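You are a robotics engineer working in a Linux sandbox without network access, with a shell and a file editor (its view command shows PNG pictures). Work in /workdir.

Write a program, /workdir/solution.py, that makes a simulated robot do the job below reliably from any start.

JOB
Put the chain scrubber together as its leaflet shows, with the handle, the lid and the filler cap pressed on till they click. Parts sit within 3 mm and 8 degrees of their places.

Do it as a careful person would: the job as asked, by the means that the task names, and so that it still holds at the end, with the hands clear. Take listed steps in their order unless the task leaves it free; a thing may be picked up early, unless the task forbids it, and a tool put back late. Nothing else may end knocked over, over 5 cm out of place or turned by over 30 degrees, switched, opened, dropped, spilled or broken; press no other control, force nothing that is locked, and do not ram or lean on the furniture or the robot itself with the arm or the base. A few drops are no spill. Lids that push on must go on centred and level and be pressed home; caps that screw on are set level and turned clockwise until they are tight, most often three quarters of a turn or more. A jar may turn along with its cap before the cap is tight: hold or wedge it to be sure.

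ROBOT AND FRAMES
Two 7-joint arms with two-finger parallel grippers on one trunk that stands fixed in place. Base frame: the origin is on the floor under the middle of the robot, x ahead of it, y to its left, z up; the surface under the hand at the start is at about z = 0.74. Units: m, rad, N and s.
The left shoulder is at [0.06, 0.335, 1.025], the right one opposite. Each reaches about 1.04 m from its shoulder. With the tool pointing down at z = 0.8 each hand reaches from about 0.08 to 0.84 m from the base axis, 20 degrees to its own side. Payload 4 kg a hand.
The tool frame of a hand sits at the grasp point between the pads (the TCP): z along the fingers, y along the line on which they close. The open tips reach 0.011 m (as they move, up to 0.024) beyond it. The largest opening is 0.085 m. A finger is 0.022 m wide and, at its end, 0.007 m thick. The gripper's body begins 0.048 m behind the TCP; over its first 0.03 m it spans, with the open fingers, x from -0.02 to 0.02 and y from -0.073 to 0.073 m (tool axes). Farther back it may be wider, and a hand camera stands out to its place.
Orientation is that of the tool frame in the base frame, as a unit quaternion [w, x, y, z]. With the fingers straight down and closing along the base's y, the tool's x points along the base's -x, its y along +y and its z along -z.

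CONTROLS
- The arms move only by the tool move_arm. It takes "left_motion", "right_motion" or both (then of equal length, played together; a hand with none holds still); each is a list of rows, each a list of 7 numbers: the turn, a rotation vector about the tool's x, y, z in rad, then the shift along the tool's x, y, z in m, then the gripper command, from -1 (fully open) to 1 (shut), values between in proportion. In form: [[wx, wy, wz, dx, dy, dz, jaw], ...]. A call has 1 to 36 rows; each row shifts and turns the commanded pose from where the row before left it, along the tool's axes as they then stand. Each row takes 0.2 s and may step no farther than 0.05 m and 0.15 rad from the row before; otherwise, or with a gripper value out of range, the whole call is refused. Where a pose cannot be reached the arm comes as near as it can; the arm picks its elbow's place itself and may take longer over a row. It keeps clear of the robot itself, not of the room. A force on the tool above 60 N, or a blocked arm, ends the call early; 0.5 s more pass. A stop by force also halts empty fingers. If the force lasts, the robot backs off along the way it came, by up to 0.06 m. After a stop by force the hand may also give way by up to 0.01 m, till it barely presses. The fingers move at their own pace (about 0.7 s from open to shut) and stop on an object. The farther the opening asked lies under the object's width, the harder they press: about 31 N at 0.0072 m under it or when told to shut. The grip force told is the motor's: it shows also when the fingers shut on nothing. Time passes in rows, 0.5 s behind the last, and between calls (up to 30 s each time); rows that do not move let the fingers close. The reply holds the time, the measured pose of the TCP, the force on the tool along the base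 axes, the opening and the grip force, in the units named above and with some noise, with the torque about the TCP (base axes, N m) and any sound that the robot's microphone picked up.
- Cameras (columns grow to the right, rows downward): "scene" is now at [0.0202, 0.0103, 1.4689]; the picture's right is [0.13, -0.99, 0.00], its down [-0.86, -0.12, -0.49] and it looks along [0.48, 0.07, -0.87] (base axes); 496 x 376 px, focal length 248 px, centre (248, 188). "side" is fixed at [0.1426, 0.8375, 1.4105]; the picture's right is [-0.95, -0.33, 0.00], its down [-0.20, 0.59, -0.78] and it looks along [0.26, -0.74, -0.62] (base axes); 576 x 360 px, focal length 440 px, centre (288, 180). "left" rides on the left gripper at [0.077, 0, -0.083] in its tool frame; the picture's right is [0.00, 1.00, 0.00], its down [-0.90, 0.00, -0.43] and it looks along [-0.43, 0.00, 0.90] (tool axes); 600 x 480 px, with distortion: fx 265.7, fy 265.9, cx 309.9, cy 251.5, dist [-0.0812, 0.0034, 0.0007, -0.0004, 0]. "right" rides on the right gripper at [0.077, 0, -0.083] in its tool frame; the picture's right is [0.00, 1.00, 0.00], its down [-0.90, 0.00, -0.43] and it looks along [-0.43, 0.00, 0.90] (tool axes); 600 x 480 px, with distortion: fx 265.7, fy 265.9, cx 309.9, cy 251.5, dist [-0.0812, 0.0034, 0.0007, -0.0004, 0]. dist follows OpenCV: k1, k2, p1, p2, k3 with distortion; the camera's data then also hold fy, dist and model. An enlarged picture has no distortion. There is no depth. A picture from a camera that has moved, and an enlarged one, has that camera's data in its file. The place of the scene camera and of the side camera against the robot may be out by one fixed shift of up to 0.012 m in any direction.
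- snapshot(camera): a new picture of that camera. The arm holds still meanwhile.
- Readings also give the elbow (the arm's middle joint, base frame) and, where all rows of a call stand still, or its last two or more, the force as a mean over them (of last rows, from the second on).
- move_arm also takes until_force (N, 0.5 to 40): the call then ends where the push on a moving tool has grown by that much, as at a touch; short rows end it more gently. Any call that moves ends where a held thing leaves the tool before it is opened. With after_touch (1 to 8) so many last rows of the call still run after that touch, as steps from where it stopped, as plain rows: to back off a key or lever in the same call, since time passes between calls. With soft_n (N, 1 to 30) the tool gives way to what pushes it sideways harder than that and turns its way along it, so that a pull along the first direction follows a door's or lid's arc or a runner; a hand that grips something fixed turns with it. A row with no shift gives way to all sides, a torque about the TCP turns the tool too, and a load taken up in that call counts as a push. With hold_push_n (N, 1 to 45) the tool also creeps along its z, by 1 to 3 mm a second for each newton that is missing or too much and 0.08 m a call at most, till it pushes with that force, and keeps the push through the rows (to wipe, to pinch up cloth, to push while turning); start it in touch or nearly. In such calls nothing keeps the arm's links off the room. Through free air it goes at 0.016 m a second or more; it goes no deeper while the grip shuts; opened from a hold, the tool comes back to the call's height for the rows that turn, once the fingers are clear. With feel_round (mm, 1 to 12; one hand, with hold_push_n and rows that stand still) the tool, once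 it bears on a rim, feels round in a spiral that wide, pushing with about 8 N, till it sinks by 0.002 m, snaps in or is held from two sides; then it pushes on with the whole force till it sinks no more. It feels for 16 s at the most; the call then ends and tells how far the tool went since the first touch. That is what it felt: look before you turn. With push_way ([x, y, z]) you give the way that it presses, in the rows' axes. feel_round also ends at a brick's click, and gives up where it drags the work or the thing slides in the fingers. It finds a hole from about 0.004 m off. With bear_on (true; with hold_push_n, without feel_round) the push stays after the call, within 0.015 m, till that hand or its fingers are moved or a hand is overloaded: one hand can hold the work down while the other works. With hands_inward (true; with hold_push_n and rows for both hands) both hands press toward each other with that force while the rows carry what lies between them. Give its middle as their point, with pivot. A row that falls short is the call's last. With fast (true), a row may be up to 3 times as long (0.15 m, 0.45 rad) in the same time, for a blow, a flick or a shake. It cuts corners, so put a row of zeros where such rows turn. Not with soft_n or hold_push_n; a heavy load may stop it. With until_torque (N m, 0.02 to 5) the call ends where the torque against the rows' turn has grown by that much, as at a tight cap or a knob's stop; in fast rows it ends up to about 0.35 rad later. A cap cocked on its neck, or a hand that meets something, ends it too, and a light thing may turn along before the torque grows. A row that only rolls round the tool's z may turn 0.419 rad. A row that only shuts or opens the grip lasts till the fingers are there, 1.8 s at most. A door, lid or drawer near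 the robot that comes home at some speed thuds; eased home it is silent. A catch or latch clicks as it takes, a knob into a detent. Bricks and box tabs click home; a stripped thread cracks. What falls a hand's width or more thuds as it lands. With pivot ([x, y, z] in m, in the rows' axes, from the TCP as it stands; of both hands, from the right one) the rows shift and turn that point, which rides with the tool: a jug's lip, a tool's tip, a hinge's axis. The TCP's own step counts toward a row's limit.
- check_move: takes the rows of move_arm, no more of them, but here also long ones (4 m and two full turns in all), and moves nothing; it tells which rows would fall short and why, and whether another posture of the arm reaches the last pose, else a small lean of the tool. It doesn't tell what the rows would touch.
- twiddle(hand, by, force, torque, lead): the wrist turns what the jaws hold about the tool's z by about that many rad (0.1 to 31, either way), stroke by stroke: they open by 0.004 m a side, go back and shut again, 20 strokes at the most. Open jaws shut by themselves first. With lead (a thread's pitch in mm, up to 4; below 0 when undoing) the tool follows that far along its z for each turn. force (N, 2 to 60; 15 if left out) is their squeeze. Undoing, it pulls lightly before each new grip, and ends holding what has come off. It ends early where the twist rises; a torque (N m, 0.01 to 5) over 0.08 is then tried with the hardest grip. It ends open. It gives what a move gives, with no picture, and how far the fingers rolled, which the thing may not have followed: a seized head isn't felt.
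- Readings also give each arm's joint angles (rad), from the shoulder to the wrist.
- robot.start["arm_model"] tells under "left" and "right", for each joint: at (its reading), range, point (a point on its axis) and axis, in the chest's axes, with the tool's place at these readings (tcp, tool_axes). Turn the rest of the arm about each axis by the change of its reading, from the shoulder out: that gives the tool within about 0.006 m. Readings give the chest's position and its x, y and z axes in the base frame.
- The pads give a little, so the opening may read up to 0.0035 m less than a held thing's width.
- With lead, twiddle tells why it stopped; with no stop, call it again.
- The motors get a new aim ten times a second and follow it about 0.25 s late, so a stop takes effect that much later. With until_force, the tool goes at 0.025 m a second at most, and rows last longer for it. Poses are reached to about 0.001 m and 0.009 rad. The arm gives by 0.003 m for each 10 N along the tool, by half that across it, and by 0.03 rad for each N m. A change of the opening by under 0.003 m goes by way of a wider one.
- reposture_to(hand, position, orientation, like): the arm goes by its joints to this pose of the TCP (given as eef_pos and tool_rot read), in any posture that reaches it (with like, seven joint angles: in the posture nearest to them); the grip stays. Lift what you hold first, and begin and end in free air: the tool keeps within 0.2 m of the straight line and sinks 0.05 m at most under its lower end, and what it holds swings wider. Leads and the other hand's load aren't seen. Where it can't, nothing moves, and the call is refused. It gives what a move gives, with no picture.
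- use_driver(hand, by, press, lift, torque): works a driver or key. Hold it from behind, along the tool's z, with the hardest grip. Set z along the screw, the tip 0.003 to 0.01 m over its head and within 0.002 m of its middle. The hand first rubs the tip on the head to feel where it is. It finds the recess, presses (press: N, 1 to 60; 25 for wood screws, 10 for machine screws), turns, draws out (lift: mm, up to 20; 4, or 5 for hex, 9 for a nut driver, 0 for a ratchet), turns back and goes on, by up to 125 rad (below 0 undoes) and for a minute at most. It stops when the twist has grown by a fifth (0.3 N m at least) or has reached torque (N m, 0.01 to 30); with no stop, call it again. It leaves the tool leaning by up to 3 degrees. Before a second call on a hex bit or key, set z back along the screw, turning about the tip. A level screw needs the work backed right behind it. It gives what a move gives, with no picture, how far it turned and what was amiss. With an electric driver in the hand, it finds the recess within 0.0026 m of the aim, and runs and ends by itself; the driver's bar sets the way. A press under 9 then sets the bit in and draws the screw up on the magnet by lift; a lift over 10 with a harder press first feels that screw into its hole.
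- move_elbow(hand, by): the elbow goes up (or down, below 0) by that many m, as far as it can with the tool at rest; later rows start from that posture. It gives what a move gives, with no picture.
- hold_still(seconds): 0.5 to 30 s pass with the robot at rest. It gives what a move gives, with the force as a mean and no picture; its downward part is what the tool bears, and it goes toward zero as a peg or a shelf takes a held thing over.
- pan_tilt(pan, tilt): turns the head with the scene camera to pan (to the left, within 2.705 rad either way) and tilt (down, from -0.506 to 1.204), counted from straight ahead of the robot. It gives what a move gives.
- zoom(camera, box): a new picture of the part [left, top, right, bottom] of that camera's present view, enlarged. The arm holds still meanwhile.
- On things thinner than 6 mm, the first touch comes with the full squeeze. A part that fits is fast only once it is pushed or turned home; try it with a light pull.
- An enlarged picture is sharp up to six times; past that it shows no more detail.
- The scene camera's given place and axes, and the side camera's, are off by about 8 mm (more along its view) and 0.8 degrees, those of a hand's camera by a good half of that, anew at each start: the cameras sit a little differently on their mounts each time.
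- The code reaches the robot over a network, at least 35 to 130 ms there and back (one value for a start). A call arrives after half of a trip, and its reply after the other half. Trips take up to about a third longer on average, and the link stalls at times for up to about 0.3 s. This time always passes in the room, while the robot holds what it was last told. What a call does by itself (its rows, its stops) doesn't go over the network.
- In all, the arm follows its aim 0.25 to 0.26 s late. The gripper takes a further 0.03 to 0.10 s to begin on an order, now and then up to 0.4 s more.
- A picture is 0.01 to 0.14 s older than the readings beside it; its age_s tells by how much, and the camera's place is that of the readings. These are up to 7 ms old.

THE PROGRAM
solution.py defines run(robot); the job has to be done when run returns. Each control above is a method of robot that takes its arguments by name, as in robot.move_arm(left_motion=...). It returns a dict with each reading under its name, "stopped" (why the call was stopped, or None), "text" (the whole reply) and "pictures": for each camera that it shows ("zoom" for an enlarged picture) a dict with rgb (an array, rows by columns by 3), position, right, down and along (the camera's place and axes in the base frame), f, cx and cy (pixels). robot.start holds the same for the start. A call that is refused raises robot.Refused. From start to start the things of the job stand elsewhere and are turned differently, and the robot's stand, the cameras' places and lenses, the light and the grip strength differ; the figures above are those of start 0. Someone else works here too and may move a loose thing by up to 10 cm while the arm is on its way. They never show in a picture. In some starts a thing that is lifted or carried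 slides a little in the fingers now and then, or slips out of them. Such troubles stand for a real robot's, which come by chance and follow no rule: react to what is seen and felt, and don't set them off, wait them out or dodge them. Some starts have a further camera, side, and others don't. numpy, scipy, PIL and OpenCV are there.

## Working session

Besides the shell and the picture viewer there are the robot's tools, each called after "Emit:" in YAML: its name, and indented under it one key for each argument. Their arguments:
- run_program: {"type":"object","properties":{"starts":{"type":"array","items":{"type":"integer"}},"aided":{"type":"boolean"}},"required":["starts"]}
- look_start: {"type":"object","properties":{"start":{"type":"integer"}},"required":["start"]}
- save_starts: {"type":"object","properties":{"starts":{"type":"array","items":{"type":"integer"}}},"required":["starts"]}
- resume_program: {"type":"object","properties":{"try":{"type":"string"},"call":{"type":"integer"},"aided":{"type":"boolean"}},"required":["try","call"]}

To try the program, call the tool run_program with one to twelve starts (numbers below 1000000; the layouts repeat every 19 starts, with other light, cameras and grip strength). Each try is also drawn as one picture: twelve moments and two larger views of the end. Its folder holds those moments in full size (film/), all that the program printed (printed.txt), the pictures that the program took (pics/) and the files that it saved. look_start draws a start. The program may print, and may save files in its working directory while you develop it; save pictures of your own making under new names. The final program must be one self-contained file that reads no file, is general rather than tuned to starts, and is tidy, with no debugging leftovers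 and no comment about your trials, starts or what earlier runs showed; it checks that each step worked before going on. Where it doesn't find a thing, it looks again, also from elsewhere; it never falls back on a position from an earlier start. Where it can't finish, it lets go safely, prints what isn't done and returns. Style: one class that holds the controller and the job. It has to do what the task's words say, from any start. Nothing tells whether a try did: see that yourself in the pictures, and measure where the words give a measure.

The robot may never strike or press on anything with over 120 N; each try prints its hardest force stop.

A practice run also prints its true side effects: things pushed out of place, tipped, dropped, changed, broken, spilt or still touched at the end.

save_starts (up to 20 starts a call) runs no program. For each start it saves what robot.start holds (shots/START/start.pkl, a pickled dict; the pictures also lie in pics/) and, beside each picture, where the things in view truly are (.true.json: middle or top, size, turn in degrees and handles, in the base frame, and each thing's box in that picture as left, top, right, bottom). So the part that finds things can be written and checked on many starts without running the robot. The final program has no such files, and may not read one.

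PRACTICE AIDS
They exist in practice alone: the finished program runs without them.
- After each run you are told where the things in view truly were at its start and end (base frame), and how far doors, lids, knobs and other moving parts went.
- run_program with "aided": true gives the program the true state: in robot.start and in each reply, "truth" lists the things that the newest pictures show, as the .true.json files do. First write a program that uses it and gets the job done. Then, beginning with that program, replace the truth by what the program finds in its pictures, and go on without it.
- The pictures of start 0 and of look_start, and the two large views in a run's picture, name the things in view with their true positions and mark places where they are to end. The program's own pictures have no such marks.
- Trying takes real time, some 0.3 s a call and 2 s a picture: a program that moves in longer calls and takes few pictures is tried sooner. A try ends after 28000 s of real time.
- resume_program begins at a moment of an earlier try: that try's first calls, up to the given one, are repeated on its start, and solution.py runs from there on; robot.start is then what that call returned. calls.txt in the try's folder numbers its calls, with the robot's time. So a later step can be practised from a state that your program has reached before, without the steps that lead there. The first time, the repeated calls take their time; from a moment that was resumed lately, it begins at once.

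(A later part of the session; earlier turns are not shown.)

View /workdir/v/a.png

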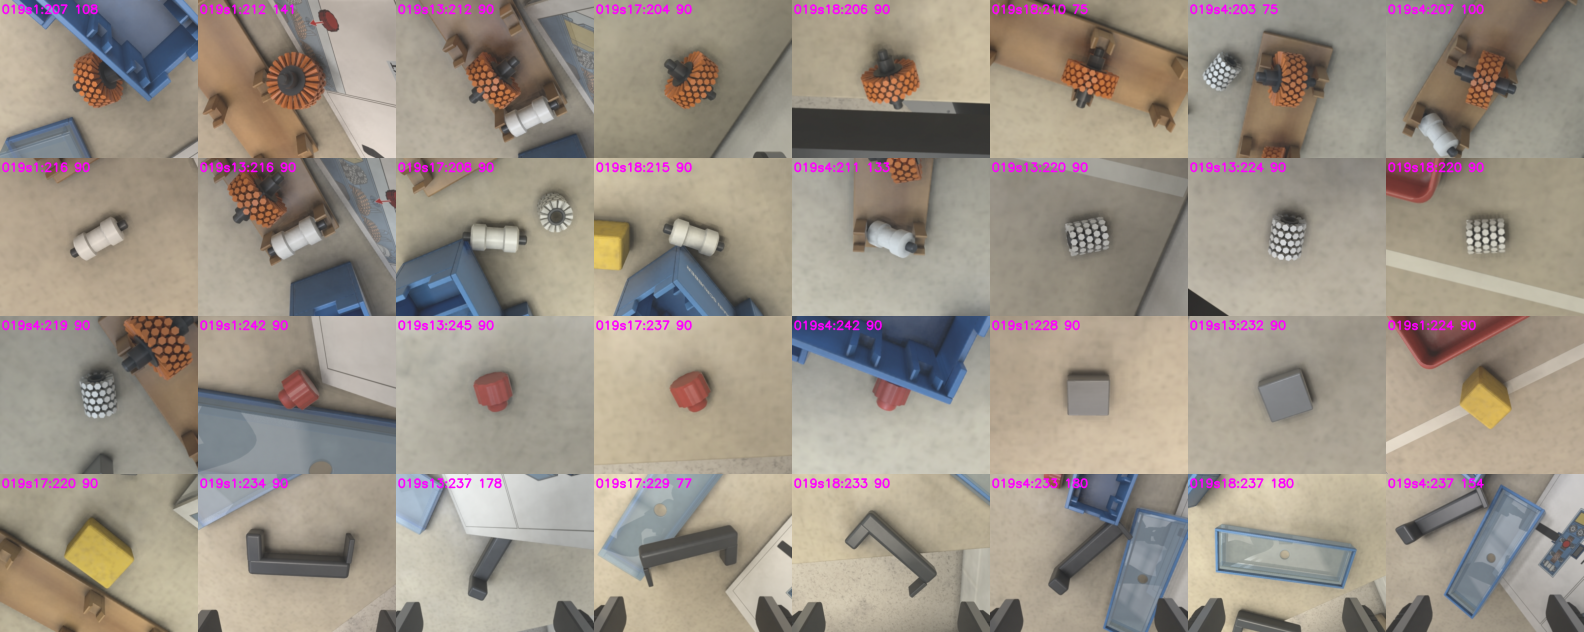

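```bash
cd /workdir && ls && wc src/* && cat mk.sh ed.py && cat src/a_geom.py
```

```text
ba.py
boards.pkl
cal11.pkl
cal11r.pkl
dev.py
ed.py
exlib.py
mk.sh
mont.py
pics
rect.py
runs
shots
show.sh
solution.py
src
start0
sv.py
t1.py
t2.py
t3.py
t4.py
t5.py
t6.py
t7.py
t8.py
t9.py
v
x1.py
x2.py
x3.py
  335  2000 14475 src/a_geom.py
  159   985  8040 src/b_vision.py
  157   952  8179 src/c_detect.py
  487  2710 25578 src/d_job.py
   58   434  3833 src/z_dev.py
 1196  7081 60105 total
cd /workdir; cat src/[a-d]*.py src/z_dev.py $1 > solution.py && python3 -c "import solution"
def sub(f,a,b,n=1):
    f='/workdir/src/'+{'a':'a_geom','b':'b_vision','c':'c_detect','d':'d_job','z':'z_dev'}[f]+'.py'
    s=open(f).read(); assert s.count(a)==1 or (n==0 and a in s),(f,a,s.count(a)); open(f,'w').write(s.replace(a,b))
def between(f,a,b,new):
    f='/workdir/src/'+{'a':'a_geom','b':'b_vision','c':'c_detect','d':'d_job','z':'z_dev'}[f]+'.py'
    s=open(f).read(); assert s.count(a)==1,(a,s.count(a)); i=s.index(a); j=s.index(b,i+1) if b else len(s); open(f,'w').write(s[:i]+new+s[j:])
"""Assembles the chain scrubber in the order of its leaflet.

Parts are found by colour with the head camera and then measured by fitting their outlines to
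enlarged pictures of the hand cameras, whose mounts are first calibrated on the scrubber's body.
Poses are 4x4 matrices in metres; the parts' dimensions are written in millimetres.
"""
import functools
import itertools
from types import SimpleNamespace

import cv2
import numpy as np
from scipy.optimize import least_squares
from scipy.spatial import ConvexHull
from scipy.spatial.transform import Rotation

MM = 1e-3
TABLE_Z = 0.74
FULL_GAP = 0.085
HANDS = ("left", "right")
SIDE = {"left": 1, "right": -1}
SHOULDER = np.array([0.06, 0.335, 1.025])
WRIST_TO_TCP = 0.31
IMPOSSIBLE = 100
QUARTER = np.pi / 2


# ---------------------------------------------------------------- poses

def pose(position=(0, 0, 0), turn=(0, 0, 0)):
    T = np.eye(4)
    T[:3, :3] = Rotation.from_rotvec(turn).as_matrix()
    T[:3, 3] = position
    return T


def at(x=0.0, y=0.0, z=0.0, yaw=0.0):
    """A level pose from millimetres and a heading in radians."""
    return pose(np.array([x, y, z]) * MM, (0, 0, yaw))


def inv(T):
    return np.linalg.inv(T)


def apply(T, points):
    return np.asarray(points) @ T[:3, :3].T + T[:3, 3]


def shifted(T, by):
    return pose(by) @ T


def raised(T, by):
    return shifted(T, (0, 0, by))


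def turn_of(T):
    return Rotation.from_matrix(T[:3, :3]).as_rotvec()


def heading(T):
    return np.arctan2(-T[0, 1], T[1, 1])


def wrap(angle):
    return (angle + np.pi) % (2 * np.pi) - np.pi


def norm(vector):
    return float(np.linalg.norm(vector))


def distance(T, other):
    return norm(T[:3, 3] - other[:3, 3])


def line(start, end, spin=0.0, stride=0.04):
    """Poses, one for each row, along the straight line between two poses; spin is the turn about the vertical."""
    rest, shift = turn_of(inv(at(yaw=spin) @ start) @ end), end[:3, 3] - start[:3, 3]
    count = int(np.ceil(max(norm(shift) / stride, (abs(spin) + norm(rest)) / 0.14) - 1e-6))
    poses = [at(yaw=spin * k / count) @ start @ pose(turn=rest * k / count) for k in range(1, count + 1)]
    for k, T in enumerate(poses, 1):
        T[:3, 3] = start[:3, 3] + shift * k / count
    return poses


def like_turns(period):
    """The turns about its own z that leave a thing looking the same; a round thing has the period 0."""
    return np.arange(0, 2 * np.pi - 0.01, period or np.pi / 6)


def nearest_alike(T, other, period):
    """Of the poses that look like T, the one that is turned most like the other."""
    turn = heading(inv(T) @ other)
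    return T @ at(yaw=period * round(turn / period) if period else turn)


FINGERS_DOWN = np.diag([-1.0, 1.0, -1.0, 1.0])


def tool_down(position, yaw):
    return pose(position, (0, 0, yaw)) @ FINGERS_DOWN


# ---------------------------------------------------------------- shapes: lists of convex pieces

def box(xs, ys, zs, rounding=0.5):
    """The corners of a box with rounded edges."""
    low, high = np.array([xs, ys, zs], float).T
    ways = np.array([w for w in itertools.product((0, 1, 2), repeat=3) if max(w) == 2], float)
    ways /= np.linalg.norm(ways, axis=1, keepdims=True)
    corner = (high - low) / 2 - rounding + rounding * ways
    signs = np.array(list(itertools.product((-1, 1), repeat=3)))
    return ((low + high) / 2 + (signs[:, None] * corner).reshape(-1, 3)) * MM


def lathe(axis, *profile):
    """The corners of a turned piece about the y or z axis, from (position, radius) pairs."""
    a = np.linspace(0, 2 * np.pi, 32, endpoint=False)
    rings = np.vstack([np.c_[r * np.cos(a), r * np.sin(a), np.full(len(a), h)] for h, r in profile])
    return (rings if axis == "z" else rings[:, [0, 2, 1]]) * MM


def placed(T, pieces):
    return [apply(T, piece) for piece in pieces]


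def middle_of(points):
    return (points.min(0) + points.max(0)) / 2


# Weights on red, green and blue that are high on a piece and lower around it.
BLUE, YELLOW, RED = (-1, 0, 1), (0.5, 0.5, -1), (1, -1, 0)
DARK, WHITE, ANY = (-0.45, -0.35, -0.2), (0, 0.3, 0.7), (0, 0, 0)


def kind(pieces, cuts, tint, height=0, period=np.pi, marks=None, core=None):
    """How a thing looks.

    pieces are (corners, colour key) pairs; marks are those of them that are traced in pictures, and core is the one
    to take hold of. Its blob is sought where a colour key in cuts exceeds one of its levels, and tint bounds its
    blueness and redness against the table. Its frame stands at height; after a turn by period it looks the same.
    """
    marks = marks or pieces
    return SimpleNamespace(
        solid=[piece for piece, _ in pieces], core=pieces[0][0] if core is None else core,
        shape=[piece for piece, _ in marks], keys=np.array([key for _, key in marks], float), cuts=cuts,
        tint=np.array(tint), height=height * MM, period=period, perched=False, righted=None)


def reframed(model, T, **changes):
    """The same thing in another frame, in which its own frame has the pose T."""
    moved = {"solid": placed(T, model.solid), "shape": placed(T, model.shape), "core": apply(T, model.core)}
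    return SimpleNamespace(**{**vars(model), **moved, **changes})


def freedom_of(model, shift, turn):
    """How a thing's pose can vary; only a perched thing may be higher than usual or tilted."""
    return shift, shift, 0.008 * model.perched, 0.3 * model.perched, 0, turn if model.period else 0


AXLE = lathe("y", (-19.5, 2.2), (-18.9, 2.8), (18.9, 2.8), (19.5, 2.2))
BRISTLES = [(lathe("z", (0, 9), (20, 9)), ANY)]
BODY = [(box((-75, 75), (-23, 23), (0, 41.5)), BLUE), (box((-75, 75), (7.3, 23), (0, 52)), BLUE),
        (box((-75, 75), (-23, -7.3), (0, 52)), BLUE), (box((-15.6, 15.6), (20, 41.1), (0, 15)), BLUE),
        (box((-13.4, 13.4), (-36, -20), (0, 34)), BLUE)]
KINDS = {
    "body": kind(BODY, {BLUE: (0.3, 0.5)}, ((0.5, 2), (-0.9, -0.15)), period=2 * np.pi),
    "closed body": kind(BODY + [(box((-78.5, 78.5), (-26.5, 26.5), (46, 69)), BLUE)],
                        {BLUE: (0.2, 0.3)}, ((0.3, 1.2), (-0.6, -0.1)), period=2 * np.pi),
    "lid": kind([(box((-78.5, 78.5), (-26.5, 26.5), (0, 23)), BLUE)],
                {BLUE: (0.2, 0.3)}, ((0.27, 0.58), (-0.3, -0.08))),
    "tray": kind([(box((-50, 50), (-40, 40), (0, 28), 5), RED)], {RED: (0.3,)}, ((-1.5, -0.1), (0.35, 2))),
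    "stand": kind([(box((-77, 77), (-24, 24), (0, 4)), RED)], {RED: (0.1, 0.15)}, ((-0.6, -0.1), (0.1, 0.35))),
    "pad": kind([(box((-10.5, 10.5), (-18.5, 18.5), (0, 28), 2), YELLOW)],
                {(-0.5, 1.5, -1): (0.18, 0.3)}, ((-1.5, -0.35), (-0.05, 0.2))),
    "wheel": kind([(lathe("y", (-7, 16.8), (7, 16.8)), RED), (lathe("y", (-14.7, 5), (14.7, 5)), DARK),
                   (AXLE, DARK)],
                  {RED: (0.2, 0.28, 0.35)}, ((-1.4, -0.4), (0.3, 0.8)),
                  height=25, core=lathe("y", (-19.5, 17), (19.5, 17))),
    "roller": kind([(lathe("y", (-14.7, 6), (-13, 8), (-5.8, 8), (-4.8, 6.5)), WHITE),
                    (lathe("y", (14.7, 6), (13, 8), (5.8, 8), (4.8, 6.5)), WHITE),
                    (lathe("y", (-6, 6.5), (6, 6.5)), WHITE), (AXLE, DARK)],
                   {(-1.5, 0, 2.5): (-0.3, 0.0, 0.2, 0.35)}, ((0.03, 0.35), (-0.15, 0.03)),
                   height=25, core=lathe("y", (-19.5, 8), (19.5, 8))),
    "handle": kind([(box((-10, 10), (-48, 48), (24.5, 40.5), 3.5), DARK), (box((-10, 10), (-48, -34), (0, 30), 3), DARK),
                    (box((-10, 10), (44, 49), (0, 24.5), 1), DARK)],
                   {DARK: (0.25, 0.4, 0.55, 0.7)}, ((0.08, 0.38), (-0.15, 0.0)), period=2 * np.pi),
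    "magnet": kind([(box((-12, 12), (-5, 5), (0, 22), 1), (-1.6, -0.4, 1.2))],
                   {(-1.3, -0.3, 0.9): (0.15, 0.25, 0.35, 0.5), BLUE: (0.08, 0.12)}, ((0.04, 0.33), (-0.14, 0.01))),
    "cap": kind([(lathe("z", (6, 8.7), (16.2, 8.7), (17, 7.9)), RED), (lathe("z", (0, 4.6), (1.5, 5.7), (6, 5.7)), RED)],
                {RED: (0.2, 0.4)}, ((-0.8, -0.1), (0.3, 1)), period=0),
    "brush": kind(BRISTLES, {DARK: (0.15, 0.4, 0.65)}, ((0, 0.4), (-0.16, 0.02)), period=0,
                  marks=[(lathe("z", (19.7, 4.8), (20, 4.8)), DARK)]),
}


def toppled(righted, yaw=0, period=np.pi, model=None):
    """A part that has tipped over by a quarter turn about y from the way of lying that is called righted."""
    model = model or KINDS[righted]
    tipped = pose(turn=(0, QUARTER, 0)) @ at(yaw=yaw)
    corners = apply(tipped, np.vstack(model.solid))
    tipped = shifted(tipped, -np.r_[middle_of(corners)[:2], corners[:, 2].min()])
    return reframed(model, tipped, period=period, righted=righted, tipped=tipped)


# The ways in which dropped parts come to lie; the first word of each name is that of the part.
KINDS["wheel astray"] = reframed(KINDS["wheel"], np.eye(4), height=21 * MM, perched=True)
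KINDS["roller astray"] = reframed(KINDS["roller"], np.eye(4), height=8 * MM, perched=True)
KINDS["pad on its side"] = toppled("pad")
KINDS["pad on its end"] = toppled("pad", QUARTER)
KINDS["magnet on its side"] = toppled("magnet", QUARTER)
KINDS["magnet on its end"] = toppled("magnet")
KINDS["brush on its side"] = toppled("brush", model=kind(BRISTLES, {BLUE: (0.08, 0.12)}, KINDS["brush"].tint))
KINDS["cap on its side"] = toppled("cap", period=2 * np.pi)
KINDS["cap on its head"] = toppled("cap on its side", period=0)
KINDS["handle on its end"] = toppled("handle", QUARTER, 2 * np.pi)
KINDS["handle on its back"] = toppled("handle on its end", 0, 2 * np.pi)
KINDS["handle on its left"] = toppled("handle on its end", QUARTER, 2 * np.pi)
KINDS["handle on its right"] = toppled("handle on its end", -QUARTER, 2 * np.pi)


def part_of(name):
    return name.split()[0]


LEAFLET = np.array([(x, y, z) for x, z in ((0, 0), (150, 265), (193, 265), (193, 0)) for y in (-210, 210)]) * MM


# ---------------------------------------------------------------- the gripper and the assembly

def tip_reach(gap):
    """How far the fingertips reach beyond the TCP."""
    return np.interp(gap / MM, (10, 21, 32, 42, 64, 85), (24.3, 24.1, 23.3, 22.4, 18, 10.6)) * MM


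def finger_shape(gap):
    inner, tip = gap / MM / 2, tip_reach(gap) / MM
    finger = [box((-11, 11), (inner, inner + 7.5), (tip - 38, tip)),
              box((-14, 14), (inner + 2, inner + 22), (tip - 55, tip - 30)),
              box((-20, 20), (inner + 2, inner + 36), (-50, tip - 45))]
    return finger + [piece * (1, -1, 1) for piece in finger]


HAND_SHAPE = [box((-20, 20), (-73, 73), (-100, -48)), box((-42, 42), (-42, 42), (-300, -78)),
              box((40, 100), (-22, 22), (-128, -72)), box((0, 76), (-50, 50), (-182, -148))]


def surface_points(pieces):
    """Points spread over the bounding boxes of the pieces."""
    grid = np.array([w for w in itertools.product(np.linspace(0, 1, 5), repeat=3) if min(w) == 0 or max(w) == 1])
    return np.vstack([piece.min(0) + grid * np.ptp(piece, axis=0) for piece in pieces])


@functools.cache
def gripper_points(gap):
    return surface_points(finger_shape(gap) + HAND_SHAPE)


def clearance(points, obstacles):
    """The least distance of the points from convex obstacles, which are given by their faces' planes."""
    return min((points @ planes[:, :3].T + planes[:, 3]).max(1).min() for planes in obstacles)


def from_shoulder(hand, T):
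    """Where the wrist stands against the shoulder at a tool pose."""
    return T[:3, 3] - WRIST_TO_TCP * T[:3, 2] - SHOULDER * (1, SIDE[hand], 1)


def bearing(hand, T):
    x, y, _ = from_shoulder(hand, T)
    return np.arctan2(y, x)


def wrist_angle(hand, T):
    """About where the arm's last joint stands at a tool pose."""
    return wrap(np.pi + SIDE[hand] * (bearing(hand, T) - heading(T)))


def awkwardness(hand, T, points, obstacles):
    """A cost of a tool pose that grows near obstacles and towards the ends of the arm's ranges."""
    reach, room = norm(from_shoulder(hand, T)), clearance(apply(T, points), obstacles)
    cramped = max(0.02 - room, 0) / 0.005
    twisted = max(abs(wrist_angle(hand, T)) - 2.1, 0) / 0.15
    stretched = max((reach - 0.58) / 0.05, (0.29 - reach) / 0.02, 0)
    return cramped ** 2 + twisted ** 2 + stretched ** 2 + IMPOSSIBLE * (not 0.252 < reach < 0.7 or room < 0)


def leaning(tool, gap, lean):
    """An upright tool pose leant about the line on which the fingers close, with their tips no lower than before."""
    tips = pose((0, 0, tip_reach(gap)))
    return raised(tool @ tips @ pose(turn=(0, lean, 0)) @ inv(tips), 11 * MM * abs(np.sin(lean)))


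def handling(width, tips, yaw, entry, drop=0.0, offset=0.0, click=False):
    """How a part is handled, in millimetres.

    It is gripped across width with the fingertips at the height tips, offset along its y, the hand turned by yaw.
    It meets its guides at the height entry over its seat, and is let go at the height drop.
    """
    reach = tip_reach(width * MM) / MM
    return SimpleNamespace(width=width * MM, tool=at(0, offset, tips + reach, yaw) @ FINGERS_DOWN,
                           entry=entry * MM, drop=drop * MM, click=click)


HANDLING = {
    "pad": handling(21, 15, QUARTER, entry=30, drop=16),
    "brush": handling(18, 7, 0, entry=26, drop=20.2),
    "wheel": handling(14, 6, 0, entry=24, drop=14),
    "roller": handling(16, -2.5, QUARTER, entry=18, drop=13.8),
    "magnet": handling(24, 5.5, QUARTER, entry=11, drop=6.3, offset=6),
    "handle": handling(20, 23.5, QUARTER, entry=22, offset=36, click=True),
    "lid": handling(53, 8, 0, entry=6, click=True),
    "cap": handling(18, 4, 0, entry=6, drop=2.5, click=True),
}


def leaflet_step(name, seat, top):
    """A step of the leaflet: the part's seat in the body's frame, and the spot on top where shut fingers press it."""
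    return SimpleNamespace(name=name, seat=seat, press=raised(top, tip_reach(0)) @ FINGERS_DOWN, how=HANDLING[name])


STEPS = [
    leaflet_step("pad", at(-61, 0, 22), at(-61, 0, 50, QUARTER)),
    leaflet_step("brush", at(-35, 10, 26), at(-19.5, 6.5, 46)),
    leaflet_step("brush", at(-35, -10, 26), at(-19.5, -6.5, 46)),
    leaflet_step("wheel", at(-3, 0, 31), at(-3, 0, 48)),
    leaflet_step("wheel", at(35, 0, 31), at(35, 0, 48)),
    leaflet_step("roller", at(62, 0, 38) @ pose(turn=(0, -0.33, 0)), at(62, 0, 46, QUARTER)),
    leaflet_step("magnet", at(0, 32.5, 4), at(0, 38.5, 26, QUARTER)),
    leaflet_step("handle", at(0, -76.8, 12.5), at(0, -37, 53, QUARTER)),
    leaflet_step("lid", at(0, 0, 46.5), at(0, 0, 69.5)),
    leaflet_step("cap", at(0, 0, 63.5), at(0, 0, 80.5)),
]
```

```bash
cd /workdir && cat src/b*.py src/c*.py
```

```text
# ---------------------------------------------------------------- fitting outlines to pictures

def camera_pose(picture):
    axes = np.array([picture["right"], picture["down"], picture["along"]], float).T
    return pose(picture["position"], Rotation.from_matrix(axes).as_rotvec())


def make_view(picture, T):
    """A picture with the pose of its camera."""
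    rgb = cv2.GaussianBlur(np.asarray(picture["rgb"], np.float32), (0, 0), 1.0)
    return SimpleNamespace(rgb=rgb, T=T, f=float(picture["f"]), centre=np.array([picture["cx"], picture["cy"]]) - 0.5)


def project(view, points):
    local = (np.asarray(points) - view.T[:3, 3]) @ view.T[:3, :3]
    return view.f * local[..., :2] / np.maximum(local[..., 2:], 0.01) + view.centre


def unproject(view, pixels, z):
    """Where the rays through the pixels meet the level plane at height z."""
    flat = (np.asarray(pixels, float) - view.centre) / view.f
    rays = np.concatenate([flat, np.ones_like(flat[..., :1])], -1) @ view.T[:3, :3].T
    return view.T[:3, 3] + rays * (z - view.T[2, 3]) / np.minimum(rays[..., 2:], -1e-3)


def in_picture(view, pixels):
    return ((pixels > 4) & (pixels < np.array(view.rgb.shape[1::-1]) - 5)).all(-1)


def sample(image, pixels):
    pixels = pixels.astype(np.float32)
    return cv2.remap(image, pixels[..., 0], pixels[..., 1], cv2.INTER_LINEAR, borderMode=cv2.BORDER_REPLICATE)


def hull_of(view, points):
    """The outline of a convex piece: its corners' indices and pixels, and its sides' outward normals."""
    pixels = project(view, points)
    order = cv2.convexHull(pixels.astype(np.float32), returnPoints=False)[:, 0]
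    corners = pixels[order]
    sides = np.roll(corners, -1, 0) - corners
    lengths = np.linalg.norm(sides, axis=1) + 1e-9
    normals = np.c_[sides[:, 1], -sides[:, 0]] / lengths[:, None]
    return SimpleNamespace(order=order, corners=corners, lengths=lengths, normals=normals)


def outside_by(hull, pixels):
    solid = hull.lengths > 0.05
    offsets = (hull.corners * hull.normals).sum(1)
    return (pixels @ hull.normals[solid].T - offsets[solid]).max(1, initial=-1e9)


def outline(view, shape, T, hidden_by=()):
    """Points on the visible outline of a shape in its own frame, their normals in the picture and their pieces."""
    hulls = [hull_of(view, apply(T, piece)) for piece in shape]
    covers = [hull_of(view, piece) for piece in hidden_by]
    spacing = max(hull.lengths.sum() for hull in hulls) / 250 + 0.5
    points, normals, owners = [], [], []
    for index, (piece, hull) in enumerate(zip(shape, hulls)):
        ends = np.cumsum(hull.lengths)
        run = np.arange(spacing / 2, ends[-1], spacing)
        side = np.searchsorted(ends, run)
        share = (1 - (ends[side] - run) / hull.lengths[side])[:, None]
        found = piece[hull.order[side]] * (1 - share) + piece[np.roll(hull.order, -1)[side]] * share
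        pixels = project(view, apply(T, found))
        keep = in_picture(view, pixels)
        for other in hulls:
            if other is not hull:
                keep &= outside_by(other, pixels) > -0.2
        for cover in covers:
            keep &= outside_by(cover, pixels) > 0.008 * view.f
        # An upright face seen edge-on mirrors the table, so its lower edge does not show.
        normal = hull.normals[side]
        plane = np.c_[normal, -((pixels - view.centre) * normal).sum(1) / view.f]
        edge_on = abs(plane @ view.T[2, :3]) < 0.15 * np.linalg.norm(plane, axis=1)
        keep &= ~(edge_on & ((found - piece.mean(0)) @ T[2, :3] < -8 * MM))
        points.append(found[keep])
        normals.append(normal[keep])
        owners += [index] * keep.sum()
    return np.vstack(points), np.vstack(normals), np.array(owners, int)


def find_edges(view, pixels, normals, span, keys):
    """For each pixel, the offset along its normal of the clearest nearby edge, and the edge's strength.

    An edge is where the pixel's colour key falls off; with the key ANY, every change of colour counts.
    """
    reach = int(np.ceil(span)) + 2
    steps = np.arange(-reach, reach + 1)
    along = np.c_[-normals[:, 1], normals[:, 0]]
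    line = pixels[:, None] + steps[:, None] * normals[:, None]
    colour = sum(sample(view.rgb, line + k * along[:, None]) for k in (-1.5, 0, 1.5)) / 3
    total = colour.sum(2, keepdims=True) + 30
    slope = np.gradient(colour, axis=1) * 3 / np.median(total)
    unkeyed = np.linalg.norm(slope, axis=2) / 2 + 6 * np.linalg.norm(np.gradient(colour / total, axis=1), axis=2)
    change = np.where(keys.any(1)[:, None], np.maximum(-(slope * keys[:, None]).sum(2), 0), unkeyed)
    strength = change[:, 1:-1] * (change[:, 1:-1] >= change[:, :-2]) * (change[:, 1:-1] > change[:, 2:])
    rows, best = np.arange(len(pixels)), (strength * np.exp(-0.7 * (steps[1:-1] / span) ** 2)).argmax(1)
    before, top, after = (change[rows, best + k] for k in range(3))
    fine = np.clip((after - before) / (2 * np.maximum(2 * top - before - after, 1e-6)), -0.5, 0.5)
    return steps[best + 1] + fine, strength[rows, best]


def nudged(T, step):
    return T @ pose(step[:3], step[3:])


def fit(view, thing, guess, freedom, search, hidden_by=(), keyed=True):
    """Fits a thing's outline to a picture.

    freedom says how far the pose may plausibly be from the guess (three shifts and three turns, in the
    thing's frame) and search how far from the guess edges are sought, in metres. The result's quality is
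    the share of the outline that lies on an edge.
    """
    freedom = np.asarray(freedom, float)
    free = np.flatnonzero(freedom)
    scale = view.f / norm(apply(guess, thing.shape[0].mean(0)) - view.T[:3, 3])
    tight = max(0.3 * MM * scale, 0.8)
    step, span = np.zeros(6), max(search * scale, 3 * tight)
    for _ in range(int(np.log(span / tight) / np.log(1.4)) + 2):
        T = nudged(guess, step)
        points, normals, owners = outline(view, thing.shape, T, hidden_by)
        if len(points) < 12:
            return SimpleNamespace(T=guess, quality=0.0, step=np.zeros(6), doubt=freedom)
        pixels = project(view, apply(T, points))
        offsets, strength = find_edges(view, pixels, normals, span, thing.keys[owners] * keyed)
        edges = pixels + offsets[:, None] * normals
        trust = np.clip(strength / 0.06, 0, 1)
        slopes = np.array([((project(view, apply(nudged(guess, step + 1e-5 * np.eye(6)[k]), points)) - pixels)
                            * normals).sum(1) / 1e-5 for k in free]).T
        change, stiffness = np.zeros(len(free)), np.diag(freedom[free] ** -2.0)
        for width in (span, span / 2, span / 3, span / 4):
            weight = trust / (1 + ((offsets - slopes @ change) / width) ** 2) ** 2 / (2 * tight) ** 2
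            information = (slopes.T * weight) @ slopes + stiffness
            change = np.linalg.solve(information, slopes.T @ (weight * offsets) - stiffness @ step[free])
        step[free] += change
        span = max(span / 1.4, 2.5 * tight)
    good = (abs(offsets - slopes @ change) < 1.5 * tight) & (strength > 0.03)
    doubt = np.zeros(6)
    doubt[free] = np.sqrt(np.diag(np.linalg.inv(information)))
    return SimpleNamespace(T=nudged(guess, step), quality=good.mean(), step=step, doubt=doubt,
                           points=points[good], normals=normals[good], edges=edges[good])


def solve_mount(sightings, mount, body, body_doubt):
    """The camera's pose on its carrier and the body's on the table that best explain (view, fit) pairs."""
    def unpack(x):
        return nudged(mount, x[:6] * (0.01, 0.01, 0.01, 0.015, 0.015, 0.015)), nudged(body, body_doubt * np.insert(x[6:], 2, (0, 0, 0)))

    def misses(x):
        camera, T = unpack(x)
        parts = [x]
        for view, found in sightings:
            moved = SimpleNamespace(T=view.carrier @ camera, f=view.f, centre=view.centre)
            parts.append(((project(moved, apply(T, found.points)) - found.edges) * found.normals).sum(1))
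        return np.concatenate(parts)

    return unpack(least_squares(misses, np.zeros(9), loss="soft_l1", f_scale=2).x)


# ---------------------------------------------------------------- finding things in pictures

def mosaic(views):
    """One large picture from enlarged pictures that were taken from the same place."""
    f = min(view.f for view in views)
    low = np.min([-view.centre * f / view.f for view in views], axis=0)
    high = np.max([(view.rgb.shape[1::-1] - view.centre) * f / view.f for view in views], axis=0)
    size = tuple(int(n) for n in high - low)
    total = np.zeros((size[1], size[0], 4), np.float32)
    for view in views:
        ramps = [np.minimum(np.arange(n), np.arange(n)[::-1]).astype(np.float32) for n in view.rgb.shape[:2]]
        weight = np.outer(*ramps)[..., None]
        warp = np.c_[np.eye(2) * f / view.f, -low - view.centre * f / view.f]
        total += cv2.warpAffine(np.dstack([view.rgb * weight, weight]), warp, size)
    return SimpleNamespace(rgb=total[..., :3] / (total[..., 3:] + 1e-6), T=views[0].T, f=f, centre=-low)


def log_colour(rgb):
    return np.log(rgb + np.float32(8))


def table_colour(view, middle, reach):
    """The table's colour, from an area of which most is bare table."""
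    spots = middle + np.array(list(itertools.product(np.linspace(-1, 1, 40), repeat=2))) * reach
    pixels = project(view, np.c_[spots, np.full(len(spots), TABLE_Z)])
    pixels = pixels[in_picture(view, pixels)]
    colours = log_colour(sample(view.rgb, pixels[None])[0])
    warmth = colours[:, 0] - colours[:, 2]
    low, high = np.percentile(warmth, (45, 80))
    return np.median(colours[(warmth >= low) & (warmth <= high)], axis=0)


def silhouette(view, pieces, size, origin=(0, 0), shrink=1):
    mask = np.zeros(size, np.uint8)
    for piece in pieces:
        corners = cv2.convexHull(((project(view, piece) - origin) / shrink * 16).astype(np.int32))
        cv2.fillConvexPoly(mask, corners, 1, shift=4)
    return mask > 0


def blobs(view, thing, colours, usable):
    """Patches of a thing's colour and of about its size, each with the place on the table that it suggests."""
    middle = np.vstack(thing.shape).mean(0)
    extent = np.sort(np.ptp(np.vstack(thing.shape), axis=0))
    grain = np.ones((2 * int(max(view.f / 800, view.f * 0.9 * MM / (view.T[2, 3] - TABLE_Z))) + 3,) * 2, np.uint8)
    for key, level in thing.cuts:
        mask = ((colours @ key > level) & usable).astype(np.uint8)
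        mask = cv2.morphologyEx(cv2.morphologyEx(mask, cv2.MORPH_CLOSE, grain), cv2.MORPH_OPEN, grain)
        count, labels, stats, centres = cv2.connectedComponentsWithStats(mask)
        places = unproject(view, np.nan_to_num(centres), TABLE_Z + thing.height + middle[2])
        areas = stats[:, 4] * ((places - view.T[:3, 3]) @ view.T[:3, 2] / view.f) ** 2
        for label in range(1, count):
            if max(0.4 * extent[0], 0.15 * extent[1]) * extent[2] < areas[label] < 2.2 * extent[1] * extent[2]:
                corner, size = stats[label, :2], stats[label, 2:4]
                origin, shrink = np.maximum(corner - size.max() // 2, 0), size.max() // 70 + 1
                end = corner + size + size.max() // 2
                window = np.s_[origin[1]:end[1]:shrink, origin[0]:end[0]:shrink]
                yield SimpleNamespace(mask=labels[window] == label, usable=usable[window], colours=colours[window],
                                      origin=origin, shrink=shrink, place=places[label])


def match_blob(view, thing, blob, hidden_by):
    """The pose in which a thing best explains a blob, and how well it does."""
    def drawn(T):
        pieces = [apply(T, piece) for piece in thing.shape]
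        return silhouette(view, pieces, blob.mask.shape, blob.origin, blob.shrink) & blob.usable

    def overlap(T):
        mask = drawn(T)
        return (mask & blob.mask).sum() / max((mask | blob.mask).sum(), 1)

    guesses = []
    for yaw in np.arange(0, max(thing.period, 0.1) - 0.01, np.pi / 18):
        T = pose((*blob.place[:2], TABLE_Z + thing.height), (0, 0, yaw))
        covered = np.argwhere(drawn(T))
        if len(covered):
            centre = covered.mean(0)[::-1] * blob.shrink + blob.origin
            T = shifted(T, blob.place - unproject(view, centre, blob.place[2]))
        guesses.append(T)
    overlaps = np.array([overlap(T) for T in guesses])
    peaks = (overlaps >= np.roll(overlaps, 1)) & (overlaps >= np.roll(overlaps, -1))
    best = SimpleNamespace(score=0.0)
    search = 1 * MM + 0.08 * np.ptp(np.vstack(thing.shape), axis=0).max()
    for index in [k for k in np.argsort(-overlaps) if peaks[k] and overlaps[k] > max(0.4, 0.8 * overlaps.max())][:4]:
        found = fit(view, thing, guesses[index], freedom_of(thing, 0.01, 0.3), search, hidden_by)
        found.score = overlap(found.T) * (0.3 + 0.7 * found.quality)
        best = max(best, found, key=lambda item: item.score)
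    return best


def has_bristles(view, colours, T):
    """Whether a ring of white bristles surrounds the dark hub of an upright side brush."""
    ring = sample(colours, project(view, apply(T, lathe("z", (19.5, 7))))[None])[0]
    hub = sample(colours, project(view, apply(T, lathe("z", (20, 2.5))))[None])[0]
    quarters = np.median(ring.reshape(4, -1, 3), axis=1)
    return (quarters[:, 2].min() > np.median(hub[:, 2]) + 0.5 and np.ptp(quarters[:, 2]) < 0.5
            and (quarters[:, 2] - quarters[:, 0]).min() > 0.08)


def find(view, names):
    """All sightings of the kinds of things on the table, the best first."""
    colours = log_colour(view.rgb) - view.table
    usable = ~silhouette(view, view.covers, view.rgb.shape[:2]) & (view.rgb.max(2) > 0)
    sightings = []
    for name in names:
        thing = KINDS[name]
        for blob in blobs(view, thing, colours, usable):
            if not blob.mask.any():
                continue
            red, green, blue = np.median(blob.colours[blob.mask], axis=0)
            tint = np.array([blue - red, red - green])
            if (tint < thing.tint[:, 0]).any() or (tint > thing.tint[:, 1]).any():
                continue
            found = match_blob(view, thing, blob, view.covers)
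            if found.score > 0.35 and (name != "brush" or has_bristles(view, colours, found.T)):
                sightings.append(SimpleNamespace(name=name, T=found.T, score=found.score, tint=tint, seat=None))
    distinct = []
    for seen in sorted(sightings, key=lambda item: -item.score):
        if all(norm(seen.T[:2, 3] - other.T[:2, 3]) > 15 * MM for other in distinct):
            distinct.append(seen)
    return distinct


def is_new(seen, view, earlier):
    """Whether the place of a sighting looks different from how it looked in an earlier view."""
    points = apply(seen.T, surface_points([KINDS[seen.name].core]))
    points = (points + points.mean(0)) / 2
    now, before = (log_colour(sample(v.rgb, project(v, points)[None])[0]) - v.table for v in (view, earlier))
    return np.median(np.linalg.norm(now - before, axis=1))


def find_leaflets(view):
    """The poses of the leaning white boards, found by their borders."""
    def border(inset):
        across, up = np.linspace(-200, 200, 16), np.linspace(10, 290, 12)
        spots = [(y, h) for y in across for h in (inset, 304 - inset)]
        spots += [(y, h) for h in up for y in (inset - 210, 210 - inset)]
        return np.array([(0.5 * h, y, 0.866 * h) for y, h in spots]) * MM

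    def whiteness(places, points):
        pixels = project(view, places[:, None] + points)
        return sample(white, pixels) * in_picture(view, pixels)

    white = log_colour(view.rgb) @ np.float32((-0.5, 0, 1.5))
    places = np.array(list(itertools.product(np.arange(0.35, 0.7, 0.005), np.arange(-0.3, 1.0, 0.005), [TABLE_Z])))
    yaws = np.radians(np.arange(-6, 6.1, 1.5))
    scores = np.array([np.clip((whiteness(places, apply(at(yaw=yaw), border(5)))
                                - whiteness(places, apply(at(yaw=yaw), border(-5)))) / 0.15, -1, 1).mean(1)
                       for yaw in yaws])
    boards = []
    while scores.max() > 0.35:
        turn, place = np.unravel_index(scores.argmax(), scores.shape)
        boards.append(pose(places[place], (0, 0, yaws[turn])))
        scores[:, abs(places[:, 1] - places[place, 1]) < 0.42] = 0
    return boards
```

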